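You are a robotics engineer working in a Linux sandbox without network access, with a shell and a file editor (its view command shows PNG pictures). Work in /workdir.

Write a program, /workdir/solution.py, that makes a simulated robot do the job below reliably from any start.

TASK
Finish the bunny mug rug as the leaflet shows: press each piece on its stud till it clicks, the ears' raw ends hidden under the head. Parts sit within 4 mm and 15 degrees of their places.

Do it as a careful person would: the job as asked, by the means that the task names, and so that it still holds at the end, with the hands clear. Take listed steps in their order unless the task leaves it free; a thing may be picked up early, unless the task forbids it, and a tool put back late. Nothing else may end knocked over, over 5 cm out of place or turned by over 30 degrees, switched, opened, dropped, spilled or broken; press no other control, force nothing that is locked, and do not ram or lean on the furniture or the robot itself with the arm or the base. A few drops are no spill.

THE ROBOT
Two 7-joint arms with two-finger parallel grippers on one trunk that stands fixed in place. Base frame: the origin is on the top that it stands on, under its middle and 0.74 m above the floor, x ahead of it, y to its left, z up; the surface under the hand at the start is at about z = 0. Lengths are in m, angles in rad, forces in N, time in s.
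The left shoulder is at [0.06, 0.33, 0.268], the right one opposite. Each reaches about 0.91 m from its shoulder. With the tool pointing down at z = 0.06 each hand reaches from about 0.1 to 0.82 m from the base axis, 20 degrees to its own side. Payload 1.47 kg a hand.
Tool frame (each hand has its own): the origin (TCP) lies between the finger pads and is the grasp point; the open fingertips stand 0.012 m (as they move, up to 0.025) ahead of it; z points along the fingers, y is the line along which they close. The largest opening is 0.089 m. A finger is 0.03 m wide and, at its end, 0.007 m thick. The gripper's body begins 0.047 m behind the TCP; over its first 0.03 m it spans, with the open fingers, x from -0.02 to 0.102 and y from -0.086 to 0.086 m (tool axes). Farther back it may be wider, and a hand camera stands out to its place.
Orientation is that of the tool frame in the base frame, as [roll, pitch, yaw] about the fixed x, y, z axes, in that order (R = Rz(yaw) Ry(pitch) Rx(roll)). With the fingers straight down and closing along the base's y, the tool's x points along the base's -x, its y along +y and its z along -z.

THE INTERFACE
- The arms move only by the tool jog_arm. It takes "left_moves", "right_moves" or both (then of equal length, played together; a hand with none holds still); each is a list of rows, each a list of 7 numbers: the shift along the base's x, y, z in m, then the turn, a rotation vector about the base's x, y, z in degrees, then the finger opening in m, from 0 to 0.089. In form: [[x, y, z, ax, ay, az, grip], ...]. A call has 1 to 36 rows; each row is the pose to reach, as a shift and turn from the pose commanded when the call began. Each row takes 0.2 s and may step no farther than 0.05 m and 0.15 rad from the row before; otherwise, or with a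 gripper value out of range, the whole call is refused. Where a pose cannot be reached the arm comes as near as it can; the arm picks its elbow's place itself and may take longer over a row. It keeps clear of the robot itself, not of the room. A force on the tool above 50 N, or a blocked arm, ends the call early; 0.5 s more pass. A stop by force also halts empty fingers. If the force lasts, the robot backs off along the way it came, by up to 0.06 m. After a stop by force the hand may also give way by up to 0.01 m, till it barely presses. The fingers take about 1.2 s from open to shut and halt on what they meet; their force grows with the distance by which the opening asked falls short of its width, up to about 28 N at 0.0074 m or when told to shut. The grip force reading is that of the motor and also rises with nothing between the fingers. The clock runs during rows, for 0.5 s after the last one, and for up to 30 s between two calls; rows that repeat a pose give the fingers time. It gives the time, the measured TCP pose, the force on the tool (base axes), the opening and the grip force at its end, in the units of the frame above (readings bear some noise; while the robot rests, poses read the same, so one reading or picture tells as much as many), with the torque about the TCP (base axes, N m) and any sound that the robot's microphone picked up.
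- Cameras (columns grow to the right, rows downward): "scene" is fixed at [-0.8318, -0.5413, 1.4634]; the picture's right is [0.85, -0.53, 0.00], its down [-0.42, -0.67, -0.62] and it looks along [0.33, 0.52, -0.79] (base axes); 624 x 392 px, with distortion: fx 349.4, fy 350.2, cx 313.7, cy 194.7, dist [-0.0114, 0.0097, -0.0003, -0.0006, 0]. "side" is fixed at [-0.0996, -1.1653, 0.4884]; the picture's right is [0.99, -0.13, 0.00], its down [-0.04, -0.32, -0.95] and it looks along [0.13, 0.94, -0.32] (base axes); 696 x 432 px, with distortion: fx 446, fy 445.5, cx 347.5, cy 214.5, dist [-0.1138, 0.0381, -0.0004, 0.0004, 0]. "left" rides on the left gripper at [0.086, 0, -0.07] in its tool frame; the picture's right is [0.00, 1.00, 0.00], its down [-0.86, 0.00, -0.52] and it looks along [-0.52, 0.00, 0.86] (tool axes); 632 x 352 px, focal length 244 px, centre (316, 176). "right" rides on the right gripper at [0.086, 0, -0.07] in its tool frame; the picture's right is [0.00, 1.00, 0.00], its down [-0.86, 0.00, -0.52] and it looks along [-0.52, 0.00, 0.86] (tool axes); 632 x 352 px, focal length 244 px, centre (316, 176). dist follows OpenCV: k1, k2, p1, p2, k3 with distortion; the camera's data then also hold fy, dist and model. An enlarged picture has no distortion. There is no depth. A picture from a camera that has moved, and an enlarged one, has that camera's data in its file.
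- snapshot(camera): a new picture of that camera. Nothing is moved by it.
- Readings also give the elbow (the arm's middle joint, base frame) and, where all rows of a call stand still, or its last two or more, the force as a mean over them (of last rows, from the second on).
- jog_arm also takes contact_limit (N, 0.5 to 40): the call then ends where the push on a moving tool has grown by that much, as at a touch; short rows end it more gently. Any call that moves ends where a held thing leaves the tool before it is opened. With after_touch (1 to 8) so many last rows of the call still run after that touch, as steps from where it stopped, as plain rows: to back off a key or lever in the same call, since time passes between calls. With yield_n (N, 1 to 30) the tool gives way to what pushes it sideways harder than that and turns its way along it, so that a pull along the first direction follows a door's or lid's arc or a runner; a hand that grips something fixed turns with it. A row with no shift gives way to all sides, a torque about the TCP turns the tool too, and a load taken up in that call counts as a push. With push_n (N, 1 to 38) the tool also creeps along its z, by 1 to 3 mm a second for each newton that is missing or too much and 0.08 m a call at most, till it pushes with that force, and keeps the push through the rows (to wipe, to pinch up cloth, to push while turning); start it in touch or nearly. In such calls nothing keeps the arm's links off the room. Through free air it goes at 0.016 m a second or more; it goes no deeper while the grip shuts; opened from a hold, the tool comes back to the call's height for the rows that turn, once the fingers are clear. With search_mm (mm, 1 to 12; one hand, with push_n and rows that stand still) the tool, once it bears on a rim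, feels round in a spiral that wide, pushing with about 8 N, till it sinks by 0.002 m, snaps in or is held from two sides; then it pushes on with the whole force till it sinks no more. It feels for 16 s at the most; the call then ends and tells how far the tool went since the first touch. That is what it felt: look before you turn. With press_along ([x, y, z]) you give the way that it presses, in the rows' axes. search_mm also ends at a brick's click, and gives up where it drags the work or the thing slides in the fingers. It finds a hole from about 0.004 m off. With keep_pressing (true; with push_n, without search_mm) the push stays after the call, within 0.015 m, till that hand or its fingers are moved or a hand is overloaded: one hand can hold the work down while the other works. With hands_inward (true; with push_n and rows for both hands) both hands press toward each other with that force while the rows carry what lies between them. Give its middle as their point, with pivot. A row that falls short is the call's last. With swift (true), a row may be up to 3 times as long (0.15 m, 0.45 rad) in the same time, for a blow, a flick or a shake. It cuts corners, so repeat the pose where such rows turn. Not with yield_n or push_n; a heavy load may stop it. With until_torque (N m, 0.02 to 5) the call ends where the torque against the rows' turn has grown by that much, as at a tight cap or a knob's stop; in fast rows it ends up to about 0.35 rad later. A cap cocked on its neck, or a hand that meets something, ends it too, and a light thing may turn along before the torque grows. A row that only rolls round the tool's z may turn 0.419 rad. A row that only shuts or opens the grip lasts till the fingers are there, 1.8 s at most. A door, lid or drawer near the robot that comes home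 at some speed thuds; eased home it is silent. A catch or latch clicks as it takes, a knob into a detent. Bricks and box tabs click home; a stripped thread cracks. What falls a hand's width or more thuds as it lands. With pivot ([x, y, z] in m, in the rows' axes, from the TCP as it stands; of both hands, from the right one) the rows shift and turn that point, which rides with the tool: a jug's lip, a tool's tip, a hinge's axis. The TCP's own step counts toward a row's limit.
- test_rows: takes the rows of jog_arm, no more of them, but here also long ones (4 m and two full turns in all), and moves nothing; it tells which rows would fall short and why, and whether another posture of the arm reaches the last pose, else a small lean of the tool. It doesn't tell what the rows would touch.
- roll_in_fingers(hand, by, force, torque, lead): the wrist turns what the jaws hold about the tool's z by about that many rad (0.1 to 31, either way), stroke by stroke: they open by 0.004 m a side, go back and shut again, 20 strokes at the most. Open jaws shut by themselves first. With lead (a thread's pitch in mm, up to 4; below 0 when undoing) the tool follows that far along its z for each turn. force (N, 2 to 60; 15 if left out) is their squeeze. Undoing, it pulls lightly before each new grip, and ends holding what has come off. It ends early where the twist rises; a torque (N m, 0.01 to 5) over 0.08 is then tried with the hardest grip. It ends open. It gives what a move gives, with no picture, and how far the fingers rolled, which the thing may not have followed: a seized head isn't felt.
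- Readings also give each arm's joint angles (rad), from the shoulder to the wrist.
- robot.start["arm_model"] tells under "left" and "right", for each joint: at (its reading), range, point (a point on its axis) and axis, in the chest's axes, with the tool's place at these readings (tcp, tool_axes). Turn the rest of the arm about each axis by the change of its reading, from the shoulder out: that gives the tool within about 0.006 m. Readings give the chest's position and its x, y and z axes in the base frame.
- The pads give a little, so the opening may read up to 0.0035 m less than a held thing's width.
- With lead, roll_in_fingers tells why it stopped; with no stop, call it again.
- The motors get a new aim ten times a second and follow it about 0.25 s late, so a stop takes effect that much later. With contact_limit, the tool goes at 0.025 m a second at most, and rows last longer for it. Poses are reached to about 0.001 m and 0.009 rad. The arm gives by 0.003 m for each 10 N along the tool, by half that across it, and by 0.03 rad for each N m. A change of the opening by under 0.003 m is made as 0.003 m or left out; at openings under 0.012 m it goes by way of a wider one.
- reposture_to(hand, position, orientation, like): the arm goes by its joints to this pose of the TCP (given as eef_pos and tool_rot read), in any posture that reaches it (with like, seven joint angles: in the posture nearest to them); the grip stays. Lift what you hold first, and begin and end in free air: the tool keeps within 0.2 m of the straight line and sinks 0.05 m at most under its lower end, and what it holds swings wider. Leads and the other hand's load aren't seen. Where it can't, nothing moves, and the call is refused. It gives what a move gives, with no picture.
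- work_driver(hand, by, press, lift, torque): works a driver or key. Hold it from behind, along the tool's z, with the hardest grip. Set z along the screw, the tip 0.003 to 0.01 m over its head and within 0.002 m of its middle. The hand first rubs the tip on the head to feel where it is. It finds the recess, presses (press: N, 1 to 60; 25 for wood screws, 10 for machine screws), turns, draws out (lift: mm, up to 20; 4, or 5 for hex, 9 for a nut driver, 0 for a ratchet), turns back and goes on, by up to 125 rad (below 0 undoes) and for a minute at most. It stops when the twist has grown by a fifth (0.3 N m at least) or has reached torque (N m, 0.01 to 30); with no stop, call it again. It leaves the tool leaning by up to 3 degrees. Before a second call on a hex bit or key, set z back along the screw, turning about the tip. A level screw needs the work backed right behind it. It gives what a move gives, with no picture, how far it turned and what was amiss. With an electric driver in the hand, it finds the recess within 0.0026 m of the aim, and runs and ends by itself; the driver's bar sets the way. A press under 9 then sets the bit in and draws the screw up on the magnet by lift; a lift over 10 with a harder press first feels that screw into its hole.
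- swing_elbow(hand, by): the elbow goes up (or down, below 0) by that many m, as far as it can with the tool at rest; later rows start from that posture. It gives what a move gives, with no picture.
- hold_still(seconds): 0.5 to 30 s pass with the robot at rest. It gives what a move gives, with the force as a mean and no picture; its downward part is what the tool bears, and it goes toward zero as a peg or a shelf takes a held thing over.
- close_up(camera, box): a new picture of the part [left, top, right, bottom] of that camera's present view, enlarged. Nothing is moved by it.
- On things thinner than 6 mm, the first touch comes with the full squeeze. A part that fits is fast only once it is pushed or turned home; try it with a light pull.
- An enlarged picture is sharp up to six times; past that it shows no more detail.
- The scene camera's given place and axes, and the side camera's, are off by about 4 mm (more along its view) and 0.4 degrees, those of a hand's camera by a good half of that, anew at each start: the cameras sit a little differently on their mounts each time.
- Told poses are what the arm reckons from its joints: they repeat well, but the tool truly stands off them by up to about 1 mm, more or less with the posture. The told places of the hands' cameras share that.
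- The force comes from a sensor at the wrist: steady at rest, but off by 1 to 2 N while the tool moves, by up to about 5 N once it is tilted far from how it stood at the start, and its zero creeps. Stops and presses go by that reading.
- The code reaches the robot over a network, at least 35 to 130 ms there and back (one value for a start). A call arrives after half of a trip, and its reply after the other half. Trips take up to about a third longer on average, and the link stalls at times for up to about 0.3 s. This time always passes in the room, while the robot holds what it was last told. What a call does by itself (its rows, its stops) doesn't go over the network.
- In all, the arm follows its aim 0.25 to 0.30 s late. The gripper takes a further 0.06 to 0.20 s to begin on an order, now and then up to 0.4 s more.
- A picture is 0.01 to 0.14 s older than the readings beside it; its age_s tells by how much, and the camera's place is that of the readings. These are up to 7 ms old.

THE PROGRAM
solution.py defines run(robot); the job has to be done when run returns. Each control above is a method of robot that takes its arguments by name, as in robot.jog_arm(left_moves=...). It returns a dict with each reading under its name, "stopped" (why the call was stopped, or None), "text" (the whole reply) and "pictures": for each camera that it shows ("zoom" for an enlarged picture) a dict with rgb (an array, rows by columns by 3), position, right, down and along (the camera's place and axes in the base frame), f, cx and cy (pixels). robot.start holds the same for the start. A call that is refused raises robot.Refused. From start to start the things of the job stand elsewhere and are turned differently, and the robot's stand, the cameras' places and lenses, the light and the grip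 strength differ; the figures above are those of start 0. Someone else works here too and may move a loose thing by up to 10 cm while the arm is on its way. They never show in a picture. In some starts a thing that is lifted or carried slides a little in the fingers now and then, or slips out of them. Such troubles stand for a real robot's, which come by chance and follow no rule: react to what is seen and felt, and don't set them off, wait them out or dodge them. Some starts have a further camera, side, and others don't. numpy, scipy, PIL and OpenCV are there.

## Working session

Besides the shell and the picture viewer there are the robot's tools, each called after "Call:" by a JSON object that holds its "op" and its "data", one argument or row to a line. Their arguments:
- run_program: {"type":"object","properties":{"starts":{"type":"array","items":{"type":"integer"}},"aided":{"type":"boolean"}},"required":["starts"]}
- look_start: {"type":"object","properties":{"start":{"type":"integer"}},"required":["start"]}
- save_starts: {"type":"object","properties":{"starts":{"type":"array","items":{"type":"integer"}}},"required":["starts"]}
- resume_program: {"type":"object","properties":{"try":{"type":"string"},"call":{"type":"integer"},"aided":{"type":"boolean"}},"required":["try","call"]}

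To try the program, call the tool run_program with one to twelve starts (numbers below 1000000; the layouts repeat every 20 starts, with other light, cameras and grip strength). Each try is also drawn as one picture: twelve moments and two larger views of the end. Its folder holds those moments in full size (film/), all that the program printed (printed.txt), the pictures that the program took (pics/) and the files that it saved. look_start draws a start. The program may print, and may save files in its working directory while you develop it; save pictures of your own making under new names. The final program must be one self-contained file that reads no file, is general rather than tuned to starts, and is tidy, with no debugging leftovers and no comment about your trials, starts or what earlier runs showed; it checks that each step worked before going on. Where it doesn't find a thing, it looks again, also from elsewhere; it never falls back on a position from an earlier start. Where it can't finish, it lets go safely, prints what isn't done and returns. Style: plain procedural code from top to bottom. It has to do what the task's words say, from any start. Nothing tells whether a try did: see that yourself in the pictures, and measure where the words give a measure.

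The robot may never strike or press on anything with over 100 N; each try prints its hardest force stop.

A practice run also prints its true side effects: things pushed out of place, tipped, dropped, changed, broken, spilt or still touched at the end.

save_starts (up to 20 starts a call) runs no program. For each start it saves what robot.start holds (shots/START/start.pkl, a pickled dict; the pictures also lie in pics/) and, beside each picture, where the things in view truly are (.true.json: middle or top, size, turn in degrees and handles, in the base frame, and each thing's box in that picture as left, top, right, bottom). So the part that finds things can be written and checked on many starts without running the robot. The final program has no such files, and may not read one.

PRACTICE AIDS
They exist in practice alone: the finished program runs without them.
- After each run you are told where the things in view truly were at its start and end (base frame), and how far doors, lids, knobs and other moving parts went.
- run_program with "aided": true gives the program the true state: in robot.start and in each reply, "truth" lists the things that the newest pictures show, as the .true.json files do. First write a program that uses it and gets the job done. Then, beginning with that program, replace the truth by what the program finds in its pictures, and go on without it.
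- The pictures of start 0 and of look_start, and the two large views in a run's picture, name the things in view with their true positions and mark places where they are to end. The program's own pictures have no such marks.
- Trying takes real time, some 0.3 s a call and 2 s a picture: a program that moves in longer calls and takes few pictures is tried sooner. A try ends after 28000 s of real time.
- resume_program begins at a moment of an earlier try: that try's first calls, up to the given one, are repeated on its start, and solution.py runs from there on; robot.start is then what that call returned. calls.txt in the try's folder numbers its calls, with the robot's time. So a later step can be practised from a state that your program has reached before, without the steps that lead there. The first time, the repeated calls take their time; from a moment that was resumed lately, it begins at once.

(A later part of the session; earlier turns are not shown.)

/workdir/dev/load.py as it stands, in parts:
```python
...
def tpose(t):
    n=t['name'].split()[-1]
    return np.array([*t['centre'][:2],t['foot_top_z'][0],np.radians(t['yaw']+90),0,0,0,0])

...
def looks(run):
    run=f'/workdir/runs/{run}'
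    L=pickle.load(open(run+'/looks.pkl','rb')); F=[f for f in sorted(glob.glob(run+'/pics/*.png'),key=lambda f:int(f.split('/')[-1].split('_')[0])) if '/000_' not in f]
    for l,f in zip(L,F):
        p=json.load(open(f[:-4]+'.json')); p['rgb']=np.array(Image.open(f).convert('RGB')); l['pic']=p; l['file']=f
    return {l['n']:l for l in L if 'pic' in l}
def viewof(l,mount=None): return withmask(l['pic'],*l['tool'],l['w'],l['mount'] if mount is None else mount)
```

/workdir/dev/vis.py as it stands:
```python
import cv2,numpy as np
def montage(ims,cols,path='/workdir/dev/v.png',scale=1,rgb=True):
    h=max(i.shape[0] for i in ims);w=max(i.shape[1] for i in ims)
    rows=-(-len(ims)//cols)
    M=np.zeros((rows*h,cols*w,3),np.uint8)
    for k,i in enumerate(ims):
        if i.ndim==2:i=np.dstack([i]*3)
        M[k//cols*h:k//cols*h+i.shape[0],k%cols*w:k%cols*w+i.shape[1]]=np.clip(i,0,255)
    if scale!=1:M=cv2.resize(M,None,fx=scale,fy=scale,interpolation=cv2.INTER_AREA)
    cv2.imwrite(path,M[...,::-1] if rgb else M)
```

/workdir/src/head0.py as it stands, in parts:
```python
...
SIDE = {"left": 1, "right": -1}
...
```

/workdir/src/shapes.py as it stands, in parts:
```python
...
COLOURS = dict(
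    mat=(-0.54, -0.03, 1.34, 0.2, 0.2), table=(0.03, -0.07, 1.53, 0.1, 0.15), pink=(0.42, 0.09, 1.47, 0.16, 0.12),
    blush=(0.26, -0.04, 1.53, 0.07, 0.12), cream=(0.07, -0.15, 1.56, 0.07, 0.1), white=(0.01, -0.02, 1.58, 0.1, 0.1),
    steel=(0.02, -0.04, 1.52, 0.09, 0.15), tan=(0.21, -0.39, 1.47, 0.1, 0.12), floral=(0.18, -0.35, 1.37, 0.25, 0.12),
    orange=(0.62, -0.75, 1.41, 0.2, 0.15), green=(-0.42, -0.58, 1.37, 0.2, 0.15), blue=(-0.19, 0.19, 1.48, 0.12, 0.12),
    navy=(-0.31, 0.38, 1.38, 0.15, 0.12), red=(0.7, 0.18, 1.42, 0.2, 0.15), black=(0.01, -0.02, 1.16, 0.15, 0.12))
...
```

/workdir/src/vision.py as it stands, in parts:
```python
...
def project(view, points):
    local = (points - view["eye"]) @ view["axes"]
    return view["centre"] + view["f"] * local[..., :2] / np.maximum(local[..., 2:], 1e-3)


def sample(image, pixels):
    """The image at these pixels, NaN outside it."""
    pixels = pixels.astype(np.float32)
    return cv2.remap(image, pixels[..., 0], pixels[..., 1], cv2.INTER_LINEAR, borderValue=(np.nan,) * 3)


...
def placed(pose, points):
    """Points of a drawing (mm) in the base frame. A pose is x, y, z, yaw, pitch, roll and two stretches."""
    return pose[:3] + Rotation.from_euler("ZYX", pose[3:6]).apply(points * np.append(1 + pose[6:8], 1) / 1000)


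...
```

Call:
{"op": "run_program", "data": {
  "starts": [102,103,104,105,106,107,108,109],
  "aided": true
}}

```text
start 102: the program ran to its end; ended at 820 s after 516 calls; force stops 0; side effects: none; picture: runs/031_start102/film.png
truly, at the start (base frame, m): padded floral ear middle [0.421, 0.132, 0.008], turned -82.0 degrees; padded floral ear middle [0.435, -0.307, 0.008], turned -104.0 degrees; felt paw middle [0.523, 0.173, 0.008], turned 46.0 degrees; felt paw middle [0.268, -0.416, 0.008], turned -116.0 degrees; dotted bow middle [0.174, 0.023, 0.005], turned 87.0 degrees; felt carrot middle [0.301, -0.294, 0.008], turned -62.0 degrees; felt bunny head middle [0.288, 0.182, 0.01], turned 88.0 degrees; button eye middle [0.237, -0.372, 0.008], turned -90.0 degrees; button eye middle [0.26, -0.15, 0.008], turned 176.0 degrees; button nose middle [0.483, -0.405, 0.008], turned -105.0 degrees; bunny mug rug middle [0.387, -0.08, 0.014], turned -90.0 degrees; teal class mat middle [0.382, -0.08, 0.002], turned -90.0 degrees; leaflet middle [0.677, -0.08, 0.133], turned -90.0 degrees
truly, at the end (base frame, m): padded floral ear middle [0.439, 0.006, 0.015], turned -89.0 degrees; padded floral ear middle [0.439, -0.035, 0.015], turned -88.0 degrees; felt paw middle [0.31, 0.03, 0.015], turned -90.0 degrees; felt paw middle [0.31, -0.062, 0.015], turned -89.0 degrees; dotted bow middle [0.31, -0.016, 0.015], turned 90.0 degrees; felt carrot middle [0.416, -0.09, 0.015], turned -89.0 degrees; felt bunny head middle [0.358, -0.016, 0.028], turned -89.0 degrees; button eye middle [0.367, -0.035, 0.036], turned -178.0 degrees; button eye middle [0.366, 0.003, 0.036], turned 177.0 degrees; button nose middle [0.351, -0.016, 0.036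], turned -12.0 degrees; red fabric middle [0.314, -0.623, 0.021], its own corners [[0.376, -0.675, 0.014], [0.322, -0.529, 0.003], [0.314, -0.665, 0.045], [0.292, -0.782, 0.001]], 20% lying open
Every piece has clicked. Not seen in place: none
calls 516 surveys 2 steps 13

start 103: the program ran to its end; ended at 802 s after 536 calls; force stops 0; side effects: none; picture: runs/031_start103/film.png
truly, at the start (base frame, m): padded floral ear middle [0.42, 0.182, 0.008], turned -82.0 degrees; padded floral ear middle [0.479, -0.348, 0.008], turned 145.0 degrees; felt paw middle [0.209, 0.218, 0.008], turned 97.0 degrees; felt paw middle [0.266, -0.418, 0.007], turned -47.0 degrees; dotted bow middle [0.517, 0.29, 0.008], turned -116.0 degrees; felt carrot middle [0.272, -0.317, 0.008], turned -5.0 degrees; felt bunny head middle [0.218, 0.11, 0.01], turned -155.0 degrees; button eye middle [0.256, -0.042, 0.008], turned 29.0 degrees; button eye middle [0.548, -0.077, 0.008], turned 75.0 degrees; button nose middle [0.258, 0.037, 0.008], turned 133.0 degrees; leaflet middle [0.677, -0.03, 0.133], turned -90.0 degrees; bunny mug rug middle [0.387, -0.03, 0.014], turned -90.0 degrees; teal class mat middle [0.382, -0.03, 0.002], turned -90.0 degrees
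truly, at the end (base frame, m): padded floral ear middle [0.439, 0.053, 0.015], turned -91.0 degrees; padded floral ear middle [0.439, 0.012, 0.015], turned -90.0 degrees; felt paw middle [0.31, 0.079, 0.015], turned -91.0 degrees; felt paw middle [0.31, -0.013, 0.015], turned -91.0 degrees; dotted bow middle [0.31, 0.033, 0.015], turned 93.0 degrees; felt carrot middle [0.416, -0.041, 0.015], turned -90.0 degrees; felt bunny head middle [0.358, 0.033, 0.028], turned -90.0 degrees; button eye middle [0.366, 0.052, 0.036], turned 120.0 degrees; button eye middle [0.367, 0.014, 0.036], turned 69.0 degrees; button nose middle [0.351, 0.033, 0.036], turned 44.0 degrees; red fabric middle [0.314, -0.573, 0.021], its own corners [[0.376, -0.625, 0.014], [0.322, -0.479, 0.003], [0.314, -0.615, 0.045], [0.292, -0.732, 0.001]], 20% lying open
Every piece has clicked. Not seen in place: none
calls 536 surveys 2 steps 15

start 104: the program ran to its end; ended at 785 s after 506 calls; force stops 0; side effects: none; picture: runs/031_start104/film.png
truly, at the start (base frame, m): padded floral ear middle [0.252, 0.079, 0.008], turned -121.0 degrees; padded floral ear middle [0.236, -0.386, 0.008], turned 10.0 degrees; felt paw middle [0.487, 0.096, 0.008], turned -85.0 degrees; felt paw middle [0.513, -0.493, 0.008], turned -167.0 degrees; dotted bow middle [0.488, 0.16, 0.008], turned -166.0 degrees; felt carrot middle [0.327, -0.514, 0.008], turned -43.0 degrees; felt bunny head middle [0.226, -0.053, 0.01], turned -70.0 degrees; button eye middle [0.394, -0.345, 0.008], turned -11.0 degrees; button eye middle [0.234, -0.146, 0.008], turned 65.0 degrees; button nose middle [0.24, -0.473, 0.008], turned 93.0 degrees; bunny mug rug middle [0.387, -0.18, 0.014],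 turned -90.0 degrees; teal class mat middle [0.382, -0.18, 0.002], turned -90.0 degrees; leaflet middle [0.677, -0.18, 0.133], turned -90.0 degrees
truly, at the end (base frame, m): padded floral ear middle [0.439, -0.097, 0.015], turned -90.0 degrees; padded floral ear middle [0.439, -0.139, 0.015], turned -90.0 degrees; felt paw middle [0.309, -0.073, 0.015], turned -90.0 degrees; felt paw middle [0.311, -0.165, 0.015], turned -89.0 degrees; dotted bow middle [0.31, -0.119, 0.015], turned -90.0 degrees; felt carrot middle [0.417, -0.192, 0.015], turned -89.0 degrees; felt bunny head middle [0.358, -0.119, 0.028], turned -90.0 degrees; button eye middle [0.366, -0.137, 0.036], turned -11.0 degrees; button eye middle [0.366, -0.099, 0.036], turned 154.0 degrees; button nose middle [0.351, -0.119, 0.036], turned 123.0 degrees; red fabric middle [0.314, -0.723, 0.021], its own corners [[0.376, -0.775, 0.014], [0.322, -0.629, 0.003], [0.315, -0.765, 0.045], [0.292, -0.882, 0.001]], 20% lying open
Every piece has clicked. Not seen in place: none
calls 506 surveys 2 steps 14

start 105: the program ran to its end; ended at 856 s after 544 calls; force stops 0; side effects: none; picture: runs/031_start105/film.png
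truly, at the start (base frame, m): padded floral ear middle [0.402, 0.404, 0.008], turned -86.0 degrees; padded floral ear middle [0.37, -0.19, 0.008], turned -145.0 degrees; felt paw middle [0.252, 0.154, 0.008], turned -88.0 degrees; felt paw middle [0.238, -0.079, 0.008], turned -153.0 degrees; dotted bow middle [0.513, 0.292, 0.008], turned 152.0 degrees; felt carrot middle [0.204, -0.283, 0.008], turned -56.0 degrees; felt bunny head middle [0.206, 0.254, 0.01], turned 49.0 degrees; button eye middle [0.254, -0.336, 0.008], turned 46.0 degrees; button eye middle [0.355, -0.325, 0.008], turned 90.0 degrees; button nose middle [0.52, -0.32, 0.008], turned -178.0 degrees; bunny mug rug middle [0.387, 0.02, 0.014], turned -90.0 degrees; leaflet middle [0.677, 0.02, 0.133], turned -90.0 degrees; teal class mat middle [0.382, 0.02, 0.002], turned -90.0 degrees
truly, at the end (base frame, m): padded floral ear middle [0.439, 0.064, 0.015], turned -90.0 degrees; padded floral ear middle [0.439, 0.106, 0.015], turned -90.0 degrees; felt paw middle [0.31, 0.131, 0.015], turned -89.0 degrees; felt paw middle [0.31, 0.039, 0.015], turned -90.0 degrees; dotted bow middle [0.31, 0.085, 0.015], turned -90.0 degrees; felt carrot middle [0.416, 0.011, 0.015], turned -90.0 degrees; felt bunny head middle [0.358, 0.085, 0.028], turned -89.0 degrees; button eye middle [0.366, 0.066, 0.036], turned 46.0 degrees; button eye middle [0.366, 0.104, 0.036], turned 180.0 degrees; button nose middle [0.351, 0.085, 0.036], turned 92.0 degrees; red fabric middle [0.314, -0.523, 0.021], its own corners [[0.376, -0.575, 0.014], [0.322, -0.429, 0.003], [0.314, -0.565, 0.045], [0.292, -0.682, 0.001]], 20% lying open
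Every piece has clicked. Not seen in place: none
calls 544 surveys 2 steps 16

start 106: the program ran to its end; ended at 1186 s after 676 calls; force stops 0; side effects: none; picture: runs/031_start106/film.png
truly, at the start (base frame, m): padded floral ear middle [0.487, 0.295, 0.008], turned 42.0 degrees; padded floral ear middle [0.514, -0.265, 0.008], turned -22.0 degrees; felt paw middle [0.371, 0.376, 0.008], turned 66.0 degrees; felt paw middle [0.239, -0.258, 0.008], turned 30.0 degrees; dotted bow middle [0.262, 0.328, 0.008], turned 7.0 degrees; felt carrot middle [0.199, -0.095, 0.009], turned 48.0 degrees; felt bunny head middle [0.33, 0.24, 0.01], turned 29.0 degrees; button eye middle [0.274, -0.198, 0.008], turned -89.0 degrees; button nose middle [0.245, -0.346, 0.008], turned 1.0 degrees; leaflet middle [0.677, 0.02, 0.133], turned -90.0 degrees; bunny mug rug middle [0.387, 0.02, 0.014], turned -90.0 degrees; teal class mat middle [0.382, 0.02, 0.002], turned -90.0 degrees
truly, at the end (base frame, m): padded floral ear middle [0.441, 0.106, 0.015], turned -90.0 degrees; padded floral ear middle [0.441, 0.062, 0.015], turned -92.0 degrees; felt paw middle [0.312, 0.04, 0.015], turned -91.0 degrees; felt paw middle [0.313, 0.132, 0.015], turned -90.0 degrees; dotted bow middle [0.312, 0.086, 0.015], turned -90.0 degrees; felt carrot middle [0.417, 0.011, 0.015], turned -89.0 degrees; felt bunny head middle [0.36, 0.085, 0.028], turned -90.0 degrees; button eye middle [0.368, 0.104, 0.036], turned 44.0 degrees; button eye middle [0.368, 0.066, 0.036], turned -90.0 degrees; button nose middle [0.353, 0.085, 0.036], turned -178.0 degrees; red fabric middle [0.314, -0.523, 0.021], its own corners [[0.376, -0.575, 0.014], [0.322, -0.429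, 0.003], [0.314, -0.565, 0.045], [0.292, -0.682, 0.001]], 20% lying open
Every piece has clicked. Not seen in place: none
calls 676 surveys 5 steps 18

start 107: the program ran to its end; ended at 862 s after 542 calls; force stops 0; side effects: none; picture: runs/031_start107/film.png
truly, at the start (base frame, m): padded floral ear middle [0.414, 0.111, 0.008], turned -103.0 degrees; padded floral ear middle [0.167, -0.11, 0.008], turned 132.0 degrees; felt paw middle [0.3, 0.223, 0.008], turned 136.0 degrees; felt paw middle [0.36, -0.512, 0.005], turned 144.0 degrees; dotted bow middle [0.486, 0.209, 0.008], turned 135.0 degrees; felt carrot middle [0.241, -0.461, 0.008], turned -89.0 degrees; felt bunny head middle [0.194, 0.166, 0.01], turned 166.0 degrees; button eye middle [0.458, -0.32, 0.008], turned 128.0 degrees; button eye middle [0.5, -0.186, 0.008], turned -112.0 degrees; button nose middle [0.255, -0.327, 0.008], turned 100.0 degrees; bunny mug rug middle [0.337, -0.08, 0.014], turned -90.0 degrees; teal class mat middle [0.332, -0.08, 0.002], turned -90.0 degrees; leaflet middle [0.627, -0.08, 0.133], turned -90.0 degrees
truly, at the end (base frame, m): padded floral ear middle [0.393, 0.005, 0.015], turned -91.0 degrees; padded floral ear middle [0.393, -0.036, 0.015], turned -90.0 degrees; felt paw middle [0.264, 0.031, 0.015], turned -91.0 degrees; felt paw middle [0.264, -0.061, 0.015], turned -90.0 degrees; dotted bow middle [0.264, -0.015, 0.015], turned -89.0 degrees; felt carrot middle [0.369, -0.089, 0.015], turned -91.0 degrees; felt bunny head middle [0.312, -0.015, 0.028], turned -91.0 degrees; button eye middle [0.319, -0.034, 0.036], turned 124.0 degrees; button eye middle [0.32, 0.004, 0.036], turned -113.0 degrees; button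 nose middle [0.305, -0.015, 0.036], turned 9.0 degrees; red fabric middle [0.264, -0.623, 0.021], its own corners [[0.326, -0.675, 0.014], [0.272, -0.529, 0.003], [0.264, -0.665, 0.045], [0.242, -0.782, 0.001]], 20% lying open
Every piece has clicked. Not seen in place: none
calls 542 surveys 2 steps 16

start 108: the program ran to its end; ended at 884 s after 565 calls; force stops 0; side effects: none; picture: runs/031_start108/film.png
truly, at the start (base frame, m): padded floral ear middle [0.491, 0.224, 0.008], turned -110.0 degrees; padded floral ear middle [0.379, -0.345, 0.008], turned 60.0 degrees; felt paw middle [0.519, 0.361, 0.008], turned -11.0 degrees; felt paw middle [0.202, -0.186, 0.008], turned -47.0 degrees; dotted bow middle [0.19, 0.246, 0.008], turned 144.0 degrees; felt carrot middle [0.255, -0.355, 0.008], turned 26.0 degrees; felt bunny head middle [0.216, -0.003, 0.01], turned 78.0 degrees; button eye middle [0.23, 0.118, 0.008], turned -23.0 degrees; button eye middle [0.448, -0.273, 0.008], turned 142.0 degrees; button nose middle [0.533, -0.256, 0.008], turned -39.0 degrees; bunny mug rug middle [0.387, 0.02, 0.014], turned -90.0 degrees; teal class mat middle [0.382, 0.02, 0.002], turned -90.0 degrees; leaflet middle [0.677, 0.02, 0.133], turned -90.0 degrees
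truly, at the end (base frame, m): padded floral ear middle [0.443, 0.104, 0.015], turned -91.0 degrees; padded floral ear middle [0.443, 0.062, 0.015], turned -91.0 degrees; felt paw middle [0.314, 0.129, 0.015], turned -91.0 degrees; felt paw middle [0.314, 0.037, 0.015], turned -91.0 degrees; dotted bow middle [0.314, 0.083, 0.015], turned -91.0 degrees; felt carrot middle [0.42, 0.009, 0.015], turned -87.0 degrees; felt bunny head middle [0.362, 0.083, 0.028], turned -90.0 degrees; button eye middle [0.37, 0.102, 0.036], turned 66.0 degrees; button eye middle [0.37, 0.064, 0.036], turned 142.0 degrees; button nose middle [0.355, 0.083, 0.036], turned -129.0 degrees; red fabric middle [0.314, -0.523, 0.021], its own corners [[0.376, -0.575, 0.014], [0.322, -0.429, 0.003], [0.314, -0.565, 0.045], [0.292, -0.682, 0.001]], 20% lying open
Every piece has clicked. Not seen in place: none
calls 565 surveys 1 steps 17

start 109: the program ran to its end; ended at 866 s after 559 calls; force stops 0; side effects: none; picture: runs/031_start109/film.png
truly, at the start (base frame, m): padded floral ear middle [0.424, 0.107, 0.008], turned -72.0 degrees; padded floral ear middle [0.428, -0.387, 0.008], turned 158.0 degrees; felt paw middle [0.523, 0.248, 0.008], turned 67.0 degrees; felt paw middle [0.209, -0.166, 0.008], turned -151.0 degrees; dotted bow middle [0.538, -0.043, 0.008], turned -2.0 degrees; felt carrot middle [0.274, -0.446, 0.008], turned 127.0 degrees; felt bunny head middle [0.427, 0.271, 0.01], turned -153.0 degrees; button eye middle [0.533, -0.101, 0.008], turned 64.0 degrees; button eye middle [0.236, -0.332, 0.008], turned 175.0 degrees; button nose middle [0.265, -0.327, 0.008], turned 91.0 degrees; bunny mug rug middle [0.387, -0.08, 0.014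], turned -90.0 degrees; teal class mat middle [0.382, -0.08, 0.002], turned -90.0 degrees; leaflet middle [0.679, -0.071, 0.133], turned -89.0 degrees
truly, at the end (base frame, m): padded floral ear middle [0.44, 0.003, 0.015], turned -88.0 degrees; padded floral ear middle [0.441, -0.039, 0.015], turned -89.0 degrees; felt paw middle [0.313, -0.068, 0.015], turned -89.0 degrees; felt paw middle [0.31, 0.024, 0.015], turned -88.0 degrees; dotted bow middle [0.312, -0.022, 0.015], turned -89.0 degrees; felt carrot middle [0.42, -0.092, 0.015], turned -90.0 degrees; felt bunny head middle [0.36, -0.021, 0.028], turned -89.0 degrees; button eye middle [0.367, -0.001, 0.036], turned 65.0 degrees; button eye middle [0.368, -0.039, 0.036], turned 175.0 degrees; button nose middle [0.353, -0.021, 0.036], turned -88.0 degrees; red fabric middle [0.314, -0.623, 0.021], its own corners [[0.376, -0.675, 0.014], [0.322, -0.529, 0.003], [0.314, -0.665, 0.045], [0.292, -0.782, 0.001]], 20% lying open
Every piece has clicked. Not seen in place: none
calls 559 surveys 2 steps 15
```

```bash
cd /workdir && ./odd 031_start10{2,3,4,5,6,7,8,9} | cut -c1-140
```

```text
== 031_start102
[head] 152 see head [-2.7 0.4 -0. 0. 0.2 -0.1] @ [356 -18 49 0] m 79 T(355,-16,z49,y0,t0)
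[right eye] 275 ! stopped in row 3 (right hand): the force on the tool changed by as much as was asked; the commanded pose now lies on the r
[left paw] 283 grasp left SHIFT r0.488 wrist-70 lean-0.00 W29.8
[left paw] 295 put down [526.1 173. 3. 106.8] tip False
[right paw] 341 pick False F[0.4 0.3 0.4] w40.0 g0.0
[right paw] 364 ! reposture_to [] [-0.346, -0.644, 0.258, 2.379, 0.157, 1.391, -0.168]
[right paw] 376 SURVEY True  bow(172,23) carrot(302,-295) paw(360,-384)
[bow] 455 grasp left SHIFT r0.327 wrist-23 lean-0.00 W22.2
[bow] 467 put down [224.9 19.2 3. -2.6] tip False
== 031_start103
[right eye] 233 pick False F[-0.5 0. -0.4] w22.8 g0.1
[right eye] 256 ! reposture_to [] [-0.347, -0.648, 0.258, 2.382, 0.159, 1.391, -0.169]
[right eye] 268 SURVEY True  bow(516,291) carrot(274,-318) eye(521,-144) paw(213,220) paw(267,-416)
[right eye] 292 ! stopped in row 7 (right hand): the force on the tool changed by as much as was asked; the commanded pose now lies on the r
[left paw] 309 see paw [2.3 0.4 0. 0. 0.2 -0.] @ [311 78 47 0] m 76 T(312,78,z47,y0,t0)
[left paw] 316 put down [320.2 146. 3. 0.4] tip False
[right paw] 353 grasp right SHIFT r0.223 wrist21 lean-0.00 W29.8
[right paw] 365 put down [305. -378.8 3. 42.6] tip False
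[carrot] 413 see carrot [1.3 1.8 -0.1 0.1 -0.4 0.] @ [417 -41 46 0] m 78 T(417,-39,z46,y0,t0)
[bow] 454 grasp left SHIFT r0.457 wrist-111 lean-0.00 W22.2
[bow] 466 put down [514.4 296. 3. 123.5] tip False
[bow] 480 see bow [-2.5 2. -0.1 -0. -0.8 0.] @ [310 34 45 0] m 89 T(308,35,z45,y-180,t0)
[bow] 484 lower left [0.9 -0.5 5.6] F[0.4 0.2 0.3] w47.5 g26.1
[bow] 486 put down [246. 40.3 3. -0.] tip False
== 031_start104
[left ear] 47 ! reposture_to [] [-0.349, -0.646, 0.262, 2.381, 0.159, 1.389, -0.169]
[left ear] 68 see ear [-1.9 -0.1 -0.3 0. -0.9 -0.] @ [440 -98 46 -1] m 69 T(439,-98,z45,y0,t0)
[left ear] 75 put down [440.4 13.2 3. -0.8] tip False
[right ear] 115 grasp right SHIFT r0.210 wrist-38 lean-0.26 W38.0
[right ear] 120 ! stopped in row 4 (right hand): the held thing left the tool []
[right ear] 123 pick False F[0.3 -0.2 -1.2] w48.0 g0.0
[right ear] 126 grasp right SHIFT r0.178 wrist-60 lean-0.26 W39.0
[right ear] 138 put down [260. -377.5 3. 104.4] tip False
[left eye] 255 ! stopped in row 6 (right hand): the force on the tool changed by as much as was asked; the commanded pose now lies on the ro
[carrot] 364 pick False F[0.3 0.2 -0.2] w34.7 g0.1
[carrot] 387 ! reposture_to [] [0.335, -0.641, -0.25, 2.381, -0.152, 1.389, 0.159]
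[carrot] 399 SURVEY True  bow(487,156) carrot(416,-478)
== 031_start105
[right ear] 105 grasp left SHIFT r0.349 wrist-8 lean-0.00 W39.0
[right ear] 117 put down [406. 362.5 3. 5.2] tip False
[head] 154 grasp left SHIFT r0.163 wrist-101 lean0.35 W59.2
[head] 157 lower left [0.6 0.7 31.3] F[-0.1 -0.4 -0.2] w68.8 g0.2
[head] 159 pick False F[0. -0.5 -0.5] w68.8 g0.1
[head] 162 grasp left SHIFT r0.162 wrist-116 lean0.35 W59.2
[head] 174 put down [255.7 257. 3. 140.] tip False
[head] 188 see head [-2.4 -0.7 -0. -0.1 0.2 -0.2] @ [358 83 49 0] m 78 T(356,83,z49,y0,t0)
[left paw] 311 ! reposture_to [] [-0.346, -0.644, 0.255, 2.381, 0.159, 1.391, -0.173]
[right paw] 349 ! reposture_to [] [-0.351, -0.644, 0.26, 2.381, 0.161, 1.391, -0.171]
[right paw] 373 see paw [-1.8 0.4 0.1 -0.1 -0.5 0.1] @ [310 39 10 0] m 88 T(310,38,z11,y0,t0)
[carrot] 386 ! reposture_to [] [-0.356, -0.651, 0.267, 2.384, 0.161, 1.391, -0.168]
[carrot] 388 grasp right SHIFT r0.153 wrist15 lean-0.42 W24.6
[carrot] 401 put down [240.9 -267.8 3. 34.1] tip False
[carrot] 408 lower left [-0.2 0.5 29.1] F[0.1 -0.5 -0.2] w35.3 g0.0
[carrot] 410 pick False F[-0.2 -0.5 -0.3] w35.3 g0.0
[carrot] 423 pick False F[-0.6 -0.6 -0.7] w35.0 g0.0
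[carrot] 455 SURVEY True  bow(512,293) carrot(285,-312)
== 031_start106
[left ear] 85 see ear [-2. 0.7 -0.3 0.5 1.8 -0.3] @ [442 103 11 0] m 85 T(438,103,z10,y0,t1)
[right ear] 133 see rug [-1.8 0.5 -0.1 0.1 0.1 -0.] @ [386 18 4 0] m 40 T(384,20,z3,y0,t0)
[head] 147 locate head None @ [211 -260 3 263] s0.33 m 9 T(330,240,z3,y119,t0)
[head] 147 approach None
[head] 169 ! reposture_to [] [-0.36, -0.646, 0.265, 2.381, 0.164, 1.393, -0.173]
[head] 181 SURVEY True  bow(263,327) carrot(198,-96) eye(274,-200) eye(224,135) head(399,-77) nose(245,-349) paw(240,-258) paw(372,379)
[head] 185 locate head None @ [399 -77 9 36] s0.37 m 25 T(330,240,z3,y119,t0)
[head] 185 approach None
[head] 219 SURVEY True  bow(263,328) carrot(198,-96) eye(272,-200) eye(224,134) head(331,238) nose(244,-348) paw(238,-259) paw(298,-431)
[nose] 276 see nose [-0.3 -2.5 -0.1 0. 0.2 0.] @ [350 85 47 1] m 75 T(350,84,z47,y-88,t1)
[left eye] 298 ! reposture_to [] [-0.349, -0.646, 0.262, 2.382, 0.157, 1.389, -0.171]
[right eye] 333 ! reposture_to [] [-0.346, -0.644, 0.26, 2.381, 0.155, 1.391, -0.164]
[left paw] 388 see rug [0.4 0.4 0.2 -0. 0.1 0.] @ [386 23 4 0] m 45 T(386,24,z3,y0,t0)
[right paw] 403 locate paw None @ [298 -431 0 106] s0.38 m 14 T(312,133,z10,y0,t0)
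[right paw] 403 approach None
[right paw] 425 ! reposture_to [] [-0.349, -0.642, 0.258, 2.379, 0.159, 1.393, -0.173]
[right paw] 437 SURVEY True  bow(263,327) carrot(200,-97) paw(223,-529)
[right paw] 445 locate paw None @ [223 -529 0 105] s0.42 m 10 T(312,133,z10,y0,t0)
[right paw] 445 approach None
[right paw] 479 SURVEY True  bow(264,327) carrot(200,-97) paw(371,375)
[right paw] 493 see paw [2.1 1.7 0. 0.1 0. 0.2] @ [312 41 47 0] m 78 T(313,40,z47,y0,t1)
[right paw] 500 put down [244.3 46.3 3. -0.1] tip False
[carrot] 538 grasp left SHIFT r0.448 wrist30 lean-0.00 W24.6
[carrot] 551 put down [228.4 -89.8 3. 138.2] tip False
[carrot] 566 see carrot [2.3 1.3 0. 0.3 0.5 0.] @ [418 14 47 0] m 72 T(419,15,z47,y0,t0)
[carrot] 574 put down [529.1 15.2 3. -90.] tip False
[carrot] 587 see carrot [2. -1.1 -0.1 0. -0.4 0.] @ [419 12 45 0] m 80 T(419,10,z45,y0,t0)
[carrot] 593 put down [528.8 15.7 3. -90.2] tip False
[bow] 633 see bow [1.9 1. -0.1 0.4 -0.2 0.] @ [264 328 3 97] m 82 T(264,328,z3,y97,t0)
[bow] 640 see bow [1. 2. -0.1 -0. -0.5 0.1] @ [313 85 46 0] m 91 T(312,87,z46,y0,t0)
== 031_start107
[left ear] 47 ! reposture_to [] [-0.349, -0.644, 0.26, 2.381, 0.159, 1.393, -0.168]
[head] 136 see head [-1.8 0.1 -0. -0. 0.2 0.3] @ [310 -17 49 0] m 76 T(309,-18,z48,y0,t0)
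[head] 146 see rug [0.6 -0.2 0.5 -0.1 0.1 -0.1] @ [337 -79 3 0] m 42 T(338,-79,z3,y0,t0)
[nose] 175 ! stopped in row 5 (right hand): the force on the tool changed by as much as was asked; the commanded pose now lies on the row's 
[right eye] 222 ! stopped in row 12 (right hand): the held thing left the tool []
[right eye] 228 locate eye None @ [329 -68 10 0] s0.31 m 50 T(354,-135,z10,y-145,t0)
[right eye] 228 approach None
[right eye] 250 ! reposture_to [] [-0.353, -0.649, 0.262, 2.384, 0.161, 1.389, -0.171]
[right eye] 262 SURVEY True  bow(486,209) carrot(240,-462) eye(354,-136) paw(300,223) paw(360,-512)
[right eye] 266 ! reposture_to [] [-0.349, -0.646, 0.26, 2.382, 0.159, 1.389, -0.168]
[right eye] 283 grasp left SHIFT r0.551 wrist-17 lean-0.00 W13.5
[right eye] 295 put down [359.3 -250.7 3. 0.] tip False
[right eye] 308 dome [0. 0. 10.] [359. -250.7] T(359,-250,z3,y-145,t0)
[left paw] 347 see paw [1.9 -1.5 -0. -0.3 -1.2 -0.] @ [302 222 3 -134] m 89 T(302,221,z3,y-134,t0)
[left paw] 353 see paw [1.7 -2.8 -0. 0.2 -0.4 0.] @ [265 29 47 0] m 91 T(265,28,z47,y0,t0)
[right paw] 381 grasp right SHIFT r0.351 wrist-94 lean-0.00 W29.8
[right paw] 393 put down [359.5 -430.5 3. -125.7] tip False
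[right paw] 407 see paw [-1.8 -0.5 0. -0. -0.3 0.] @ [265 -61 46 0] m 89 T(263,-61,z46,y0,t0)
[carrot] 430 grasp right SHIFT r0.223 wrist37 lean-0.00 W24.6
[carrot] 442 put down [239.9 -430.5 3. 0.8] tip False
[bow] 487 see bow [0.9 -2.1 0. -0.3 0.1 -0.] @ [487 208 3 -135] m 73 T(487,207,z3,y-136,t0)
[bow] 490 ! stopped in row 13 (left hand): the held thing left the tool []
[bow] 507 see bow [1.2 -2.2 -0.1 0.1 -0.4 -0.] @ [264 -15 45 0] m 93 T(264,-16,z45,y0,t0)
== 031_start108
[left ear] 67 see ear [-1.9 0.3 -0.2 0.1 -0.7 -0.] @ [439 102 46 0] m 69 T(439,103,z45,y0,t1)
[left ear] 73 put down [434.9 209.2 3. -0.3] tip False
[right ear] 140 see ear [0.7 1.8 -0.3 0.2 0.5 -0.] @ [438 61 47 0] m 59 T(441,62,z45,y1,t1)
[head] 174 ! stopped in row 4 (left hand): the held thing left the tool []
[head] 177 pick False F[0.1 0.3 -0.1] w69.2 g0.0
[head] 192 see head [-2.1 -1.4 -0. -0.1 0.1 0.] @ [358 83 51 0] m 78 T(357,82,z51,y0,t0)
[left paw] 330 see paw [0.2 -1.9 -0. -0.1 -0.3 0.1] @ [310 128 48 0] m 89 T(311,127,z48,y0,t0)
[right paw] 353 grasp left SHIFT r0.535 wrist117 lean-0.00 W29.8
[right paw] 366 put down [224. -181.3 3. 42.8] tip False
[carrot] 409 grasp right SHIFT r0.213 wrist-38 lean-0.00 W19.4
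[carrot] 417 ! stopped in row 1 (right hand): the held thing left the tool []
[carrot] 421 put down [286.6 -331.1 3. 115.5] tip False
[carrot] 429 see carrot [-0.2 0.5 -0. -0.8 -0.2 -0.] @ [284 -327 3 122] m 48 T(285,-329,z3,y122,t1)
[carrot] 435 see carrot [-2.1 1.3 -0.1 -0.2 0.1 0.] @ [416 7 48 -1] m 77 T(413,7,z47,y0,t1)
[carrot] 441 put down [404.6 -150.2 3. -1.] tip False
[bow] 483 grasp left SHIFT r0.151 wrist-4 lean-0.42 W22.2
[bow] 496 put down [239.1 238.2 3. -127.3] tip False
[bow] 509 see bow [-2.6 -0.6 -0.1 -0.1 -0.6 0.] @ [313 85 46 -1] m 88 T(311,85,z46,y0,t0)
[bow] 513 lower left [0.8 -0.1 6.2] F[0.2 -0.1 0.2] w47.6 g25.3
[bow] 515 put down [239.8 88.9 3. -0.6] tip False
== 031_start109
[left ear] 60 pick False F[0.3 0. 0.3] w48.8 g0.1
[left ear] 82 ! reposture_to [] [-0.349, -0.646, 0.257, 2.381, 0.161, 1.393, -0.173]
[left ear] 94 SURVEY True  bow(538,-41) carrot(274,-447) ear(425,-386) ear(454,192) eye(236,-334) eye(531,-102) head(426,269) nose(264,-329)
[right ear] 164 see ear [-2.8 0.1 -0.3 0.2 -1. -0.] @ [439 -40 47 0] m 65 T(437,-39,z46,y0,t0)
[right ear] 171 put down [437.9 107.2 3. 0.7] tip False
[right eye] 318 grasp right SHIFT r0.170 wrist1 lean-0.26 W13.5
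[right eye] 331 put down [257.8 -342.8 3. 0.1] tip False
[right paw] 404 grasp left SHIFT r0.471 wrist-73 lean-0.00 W29.8
[right paw] 416 put down [527.4 242.5 3. 127.2] tip False
[right paw] 430 see paw [1.9 -1.4 -0. 0.2 -0.5 0.1] @ [310 -65 47 1] m 89 T(311,-65,z47,y1,t1)
[right paw] 436 put down [242.4 -72.7 3. 1.2] tip False
[bow] 517 see bow [-2.1 0.2 -0. 0.5 0.1 -0.] @ [537 -42 3 89] m 72 T(536,-43,z3,y88,t0)
```

```bash
cd /workdir && ./lg 031_start105 150 162; ./lg 031_start105 401 425; sed -n '155,159p;405,410p' runs/031_start105/calls.txt; cat dev/surveys.py dev/t39.py; ./lg 031_start106 0 60 | head
```

```text
150 press [4, 11, 15, 18, 0]
150 press_home True
150 -> True t 268.8
150 STEP head
154 locate head [-1.6 -1.2 0.2 0.4 0.3 -0.6] @ [206 256 3 140] s0.84 m 84 T(206,254,z3,y139,t0)
154 grasp left SHIFT r0.163 wrist-101 lean0.35 W59.2
157 lower left [0.6 0.7 31.3] F[-0.1 -0.4 -0.2] w68.8 g0.2
159 pick False F[0. -0.5 -0.5] w68.8 g0.1
159 -> False t 283.2
159 STEP head
162 locate head [-0.1 -0.1 0.3 0.1 0.5 -0.6] @ [205 254 3 140] s0.84 m 85 T(206,254,z3,y139,t0)
162 grasp left SHIFT r0.162 wrist-116 lean0.35 W59.2
401 put down [240.9 -267.8 3. 34.1] tip False
401 -> False t 638.9
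401 STEP carrot
405 locate carrot [-1.5 -0.7 0.2 0.2 2.5 0.1] @ [241 -268 3 34] s0.89 m 81 T(240,-269,z3,y35,t0)
405 grasp right fits r0.201 wrist14 lean-0.00 W24.9
408 lower left [-0.2 0.5 29.1] F[0.1 -0.5 -0.2] w35.3 g0.0
410 pick False F[-0.2 -0.5 -0.3] w35.3 g0.0
410 -> False t 650.9
410 STEP carrot
418 locate carrot [-1.4 -0.7 0.2 0.5 2.2 0.3] @ [239 -269 3 34] s0.89 m 71 T(240,-269,z3,y35,t0)
418 grasp left fits r0.622 wrist107 lean-0.00 W24.9
420 lower left [-0.1 0. -0.1] F[-0.7 -0.5 -0.6] w35.0 g0.2
423 pick False F[-0.6 -0.6 -0.7] w35.0 g0.0
423 -> False t 679.3
155 278.5 s jog_arm
156 279.8 s jog_arm
157 280.6 s jog_arm
158 281.8 s jog_arm
159 283.2 s jog_arm
405 644.0 s close_up
406 645.9 s jog_arm
407 647.3 s jog_arm
408 648.1 s jog_arm
409 649.3 s jog_arm
410 650.9 s jog_arm
# collects the surveys of logged runs with their truth
exec(open('/workdir/dev/load.py').read())
import re
def surveys(run):
    L=looks(run); log=open(f'/workdir/runs/{run}/log.txt').read().splitlines()
    done=[];step=None;out=[];cal=None;seen=set()
    for l in log:
        w=l.split()
        if len(w)<2 or not w[0].isdigit(): continue
        n=int(w[0])
        if w[1]=='STEP': step=next(s for s in STEPS if s['name']==' '.join(w[2:]))
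        if w[1]=='->' and w[2]=='True': done.append(step)
        if w[1]=='cal' and cal is None:
            ks=[k for k in L if k<=n][-4:]; v=np.array(re.findall(r'\[([^\]]*)\]',l)[0].split(),float); m=np.array(re.findall(r'\[([^\]]*)\]',l)[1].split(),float)/1000
            cal=([viewof(L[k],m) for k in ks],flat_pose(*v[:3]/1000,np.radians(v[3])))
        if w[1]=='SURVEY':
            ks=[k for k in L if k<=n][-(6 if int(run[:3])<=26 else 12):]
            T={}
            for k in ks:
                for t in L[k]['truth'] or []:
                    kind=t['name'].split()[-1]
                    if kind in SHAPES and not any(kk[0]==kind and np.hypot(kk[1]-t['centre'][0],kk[2]-t['centre'][1])<0.005 for kk in T): T[kind,*t['centre'][:2]]=t
            B=re.findall(r'\[([^\]]*)\]',l); v=np.array(B[0].split(),float); lo,hi=(np.array(b.split(),float)/1000 for b in B[1:3])
            job=dict(done=list(done),rug=flat_pose(*v[:3]/1000,np.radians(v[3])),mat=np.array([lo,[hi[0],lo[1]],hi,[lo[0],hi[1]]]),leaflet=hi[0]+0.01,mistaken=[])
            out.append(dict(run=run,n=n,views=[viewof(L[k]) for k in ks],job=job,truth=list(T.values()),step=step,cal=cal))
    return out
exec(open('/workdir/dev/surveys.py').read())
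S=surveys(sys.argv[1]); ims=[]
for i in map(int,sys.argv[2].split(',')):
    s=S[i]; corner,size=FIELD
    plan=plan_view(s['views'],flat_pose(0,0,0.012,0),corner,size)
    g=(plan[...,2]*10-plan[...,0]-plan[...,1])/3
    rgb=np.nan_to_num(np.exp(np.stack([g+plan[...,0],g,g+plan[...,1]],-1))-8)
    ims.append(np.clip(rgb,0,255).astype(np.uint8)[::-1,::-1])
Image.fromarray(np.vstack(ims)).save('/workdir/dev/v.png')
 38 SURVEY True rug [390.9 17.1 3. 0.1] mat [198.5 -362.5] [569. 395.] bow(266,325) carrot(200,-100) ear(510,-266) ear(488,293) eye(272,-201) eye(226,132) head(211,-260) 
 38 STEP left ear
 59 cal left True [388.3 20.1 3.4 0.3] [1.1 1.8 1.4 -2.6 5.5 -3.5] 77
```

```bash
cd /workdir && python3 dev/t39.py 031_start106 0,1
```

```text
(no output)
```

View /workdir/dev/v.png

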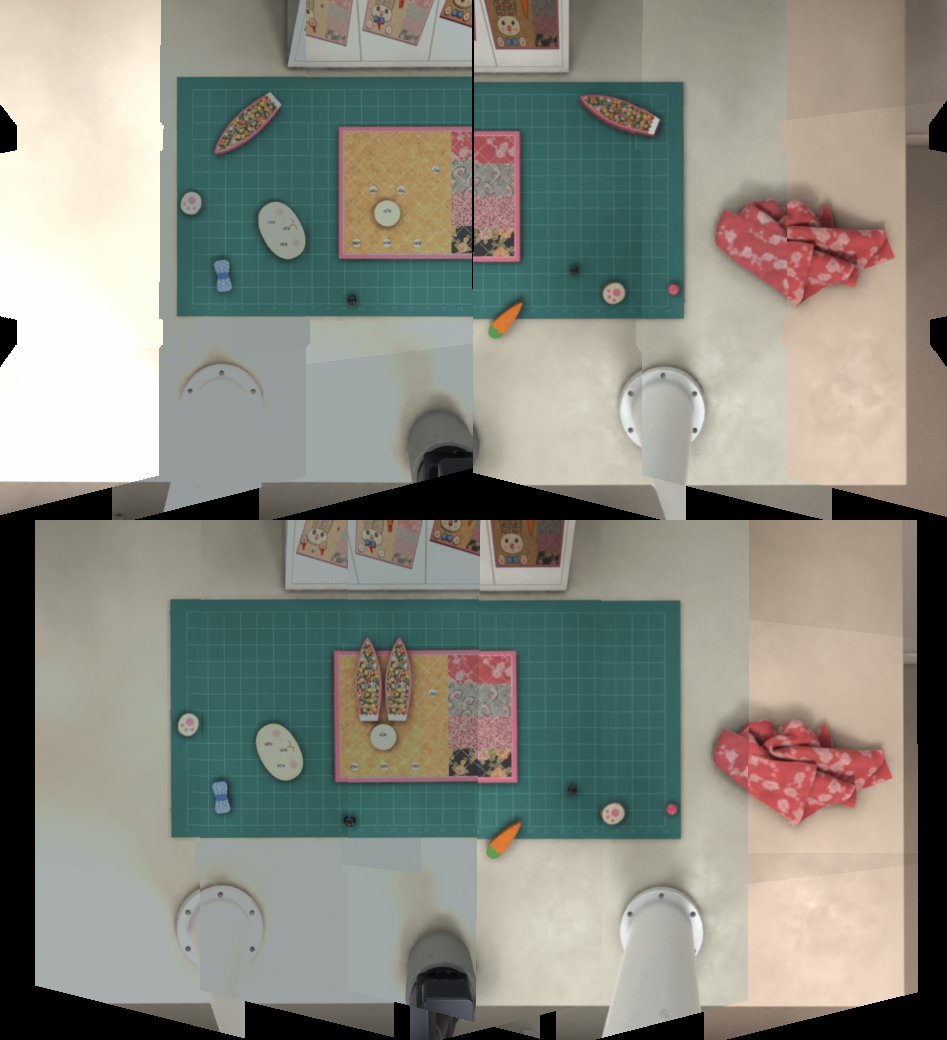

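Call:
{"op": "save_starts", "data": {
  "starts": [200,201,202,203,204,205,206,207,208,209,210,211,212,213,214,215,216,217,218,219]
}}

```text
shots/200: start.pkl, pics/000_scene.true.json, pics/000_right.true.json, pics/000_left.true.json, pics/000_side.true.json
shots/201: start.pkl, pics/000_scene.true.json, pics/000_right.true.json, pics/000_left.true.json, pics/000_side.true.json
shots/202: start.pkl, pics/000_scene.true.json, pics/000_right.true.json, pics/000_left.true.json, pics/000_side.true.json
shots/203: start.pkl, pics/000_scene.true.json, pics/000_right.true.json, pics/000_left.true.json, pics/000_side.true.json
shots/204: start.pkl, pics/000_scene.true.json, pics/000_right.true.json, pics/000_left.true.json, pics/000_side.true.json
shots/205: start.pkl, pics/000_scene.true.json, pics/000_right.true.json, pics/000_left.true.json, pics/000_side.true.json
shots/206: start.pkl, pics/000_scene.true.json, pics/000_right.true.json, pics/000_left.true.json, pics/000_side.true.json
shots/207: start.pkl, pics/000_scene.true.json, pics/000_right.true.json, pics/000_left.true.json, pics/000_side.true.json
shots/208: start.pkl, pics/000_scene.true.json, pics/000_right.true.json, pics/000_left.true.json, pics/000_side.true.json
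shots/209: start.pkl, pics/000_scene.true.json, pics/000_right.true.json, pics/000_left.true.json, pics/000_side.true.json
shots/210: start.pkl, pics/000_scene.true.json, pics/000_right.true.json, pics/000_left.true.json, pics/000_side.true.json
shots/211: start.pkl, pics/000_scene.true.json, pics/000_right.true.json, pics/000_left.true.json, pics/000_side.true.json
shots/212: start.pkl, pics/000_scene.true.json, pics/000_right.true.json, pics/000_left.true.json, pics/000_side.true.json
shots/213: start.pkl, pics/000_scene.true.json, pics/000_right.true.json, pics/000_left.true.json, pics/000_side.true.json
shots/214: start.pkl, pics/000_scene.true.json, pics/000_right.true.json, pics/000_left.true.json, pics/000_side.true.json
shots/215: start.pkl, pics/000_scene.true.json, pics/000_right.true.json, pics/000_left.true.json, pics/000_side.true.json
shots/216: start.pkl, pics/000_scene.true.json, pics/000_right.true.json, pics/000_left.true.json, pics/000_side.true.json
shots/217: start.pkl, pics/000_scene.true.json, pics/000_right.true.json, pics/000_left.true.json, pics/000_side.true.json
shots/218: start.pkl, pics/000_scene.true.json, pics/000_right.true.json, pics/000_left.true.json, pics/000_side.true.json
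shots/219: start.pkl, pics/000_scene.true.json, pics/000_right.true.json, pics/000_left.true.json, pics/000_side.true.json
```

```bash
cd /workdir && cat > dev/t49.py <<'EOF'
exec(open('/workdir/dev/load.py').read())
import os
# mat and head/paw colours per run and hand
for run in sorted(os.listdir('/workdir/runs')):
  if run[:3] not in sys.argv[1].split(','): continue
  L=looks(run); out=f'{run:14s}'
  for hand in SIDE:
    M=[];C=[]
    for n,l in L.items():
      if l['hand']!=hand or n>40: continue
      v=viewof(l); t=v['tones']; m=(t[...,0]<-0.35)&(np.abs(t[...,1])<0.25)
      if m.sum()>20000: M.append(np.median(t[m],axis=0)-COLOURS['mat'][:3])
      for T in l['truth'] or []:
        if T['name'].endswith('head'):
          p=project(v,placed(tpose(T),np.array([[20,0,10.4],[20,10,10.4],[-22,10,10.4],[0,38,10.4],[0,-38,10.4]])))
          c=sample(l['pic']['rgb'].astype(np.float32),p[None])[0]
          if np.isfinite(c).all(): C.append(np.median(c,axis=0))
    out+=f" {hand[0]} cast{np.median(M,axis=0)} head{np.median(C,axis=0).round() if C else ''}"
  print(out)
EOF
python3 dev/t49.py 027,028,029,031
```

```text
027_start1     l cast[-0.01  0.03 -0.  ] head[189. 176. 156.] r cast[ 0.    0.01 -0.01] head
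027_start13    l cast[0.04 0.   0.1 ] head[246. 226. 194.] r cast[ 0.02 -0.    0.01] head
027_start18    l cast[-0.02  0.01 -0.01] head[194. 184. 159.] r cast[-0.01  0.01 -0.  ] head
028_start12    l cast[ 0.    0.03 -0.04] head[190. 175. 156.] r cast[ 0.04  0.   -0.01] head
028_start15    l cast[ 0.01  0.02 -0.01] head[187. 174. 152.] r cast[ 0.01  0.01 -0.05] head
029_start14    l cast[-0.06  0.07 -0.  ] head[159. 155. 143.] r cast[ 0.    0.02 -0.04] head
029_start2     l cast[ 0.05 -0.06 -0.02] head[181. 160. 129.] r cast[ 0.02 -0.03 -0.02] head
029_start5     l cast[-0.01 -0.01  0.01] head[194. 183. 156.] r cast[-0.03 -0.01  0.  ] head
029_start9     l cast[-0.03 -0.   -0.05] head[152. 144. 123.] r cast[ 0.06 -0.03  0.  ] head
031_start102   l cast[ 0.05 -0.05  0.01] head[207. 184. 152.] r cast[ 0.03 -0.01  0.01] head
031_start103   l cast[ 0.06 -0.01 -0.01] head[215. 186. 158.] r cast[ 0.04 -0.07 -0.01] head
031_start104   l cast[0.   0.03 0.04] head r cast[ 0.03 -0.    0.  ] head
031_start105   l cast[-0.09  0.05 -0.03] head[179. 180. 160.] r cast[ 0.    0.01 -0.05] head
031_start106   l cast[0.04 0.   0.14] head[255. 255. 230.] r cast[ 0.08 -0.03  0.01] head
031_start107   l cast[-0.    0.02  0.01] head[207. 192. 169.] r cast[ 0.    0.02 -0.03] head
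031_start108   l cast[ 0.06 -0.03  0.03] head[242. 214. 176.] r cast[ 0.03 -0.02  0.02] head
031_start109   l cast[-0.03  0.02  0.06] head[204. 192. 167.] r cast[-0.02  0.05  0.05] head
```

Call:
{"op": "save_starts", "data": {
  "starts": [220,221,222,223,224,225,226,227,228,229,230,231,232,233,234,235,236,237,238,239]
}}

```text
shots/220: start.pkl, pics/000_scene.true.json, pics/000_right.true.json, pics/000_left.true.json, pics/000_side.true.json
shots/221: start.pkl, pics/000_scene.true.json, pics/000_right.true.json, pics/000_left.true.json, pics/000_side.true.json
shots/222: start.pkl, pics/000_scene.true.json, pics/000_right.true.json, pics/000_left.true.json, pics/000_side.true.json
shots/223: start.pkl, pics/000_scene.true.json, pics/000_right.true.json, pics/000_left.true.json, pics/000_side.true.json
shots/224: start.pkl, pics/000_scene.true.json, pics/000_right.true.json, pics/000_left.true.json, pics/000_side.true.json
shots/225: start.pkl, pics/000_scene.true.json, pics/000_right.true.json, pics/000_left.true.json, pics/000_side.true.json
shots/226: start.pkl, pics/000_scene.true.json, pics/000_right.true.json, pics/000_left.true.json, pics/000_side.true.json
shots/227: start.pkl, pics/000_scene.true.json, pics/000_right.true.json, pics/000_left.true.json, pics/000_side.true.json
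shots/228: start.pkl, pics/000_scene.true.json, pics/000_right.true.json, pics/000_left.true.json, pics/000_side.true.json
shots/229: start.pkl, pics/000_scene.true.json, pics/000_right.true.json, pics/000_left.true.json, pics/000_side.true.json
shots/230: start.pkl, pics/000_scene.true.json, pics/000_right.true.json, pics/000_left.true.json, pics/000_side.true.json
shots/231: start.pkl, pics/000_scene.true.json, pics/000_right.true.json, pics/000_left.true.json, pics/000_side.true.json
shots/232: start.pkl, pics/000_scene.true.json, pics/000_right.true.json, pics/000_left.true.json, pics/000_side.true.json
shots/233: start.pkl, pics/000_scene.true.json, pics/000_right.true.json, pics/000_left.true.json, pics/000_side.true.json
shots/234: start.pkl, pics/000_scene.true.json, pics/000_right.true.json, pics/000_left.true.json, pics/000_side.true.json
shots/235: start.pkl, pics/000_scene.true.json, pics/000_right.true.json, pics/000_left.true.json, pics/000_side.true.json
shots/236: start.pkl, pics/000_scene.true.json, pics/000_right.true.json, pics/000_left.true.json, pics/000_side.true.json
shots/237: start.pkl, pics/000_scene.true.json, pics/000_right.true.json, pics/000_left.true.json, pics/000_side.true.json
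shots/238: start.pkl, pics/000_scene.true.json, pics/000_right.true.json, pics/000_left.true.json, pics/000_side.true.json
shots/239: start.pkl, pics/000_scene.true.json, pics/000_right.true.json, pics/000_left.true.json, pics/000_side.true.json
```

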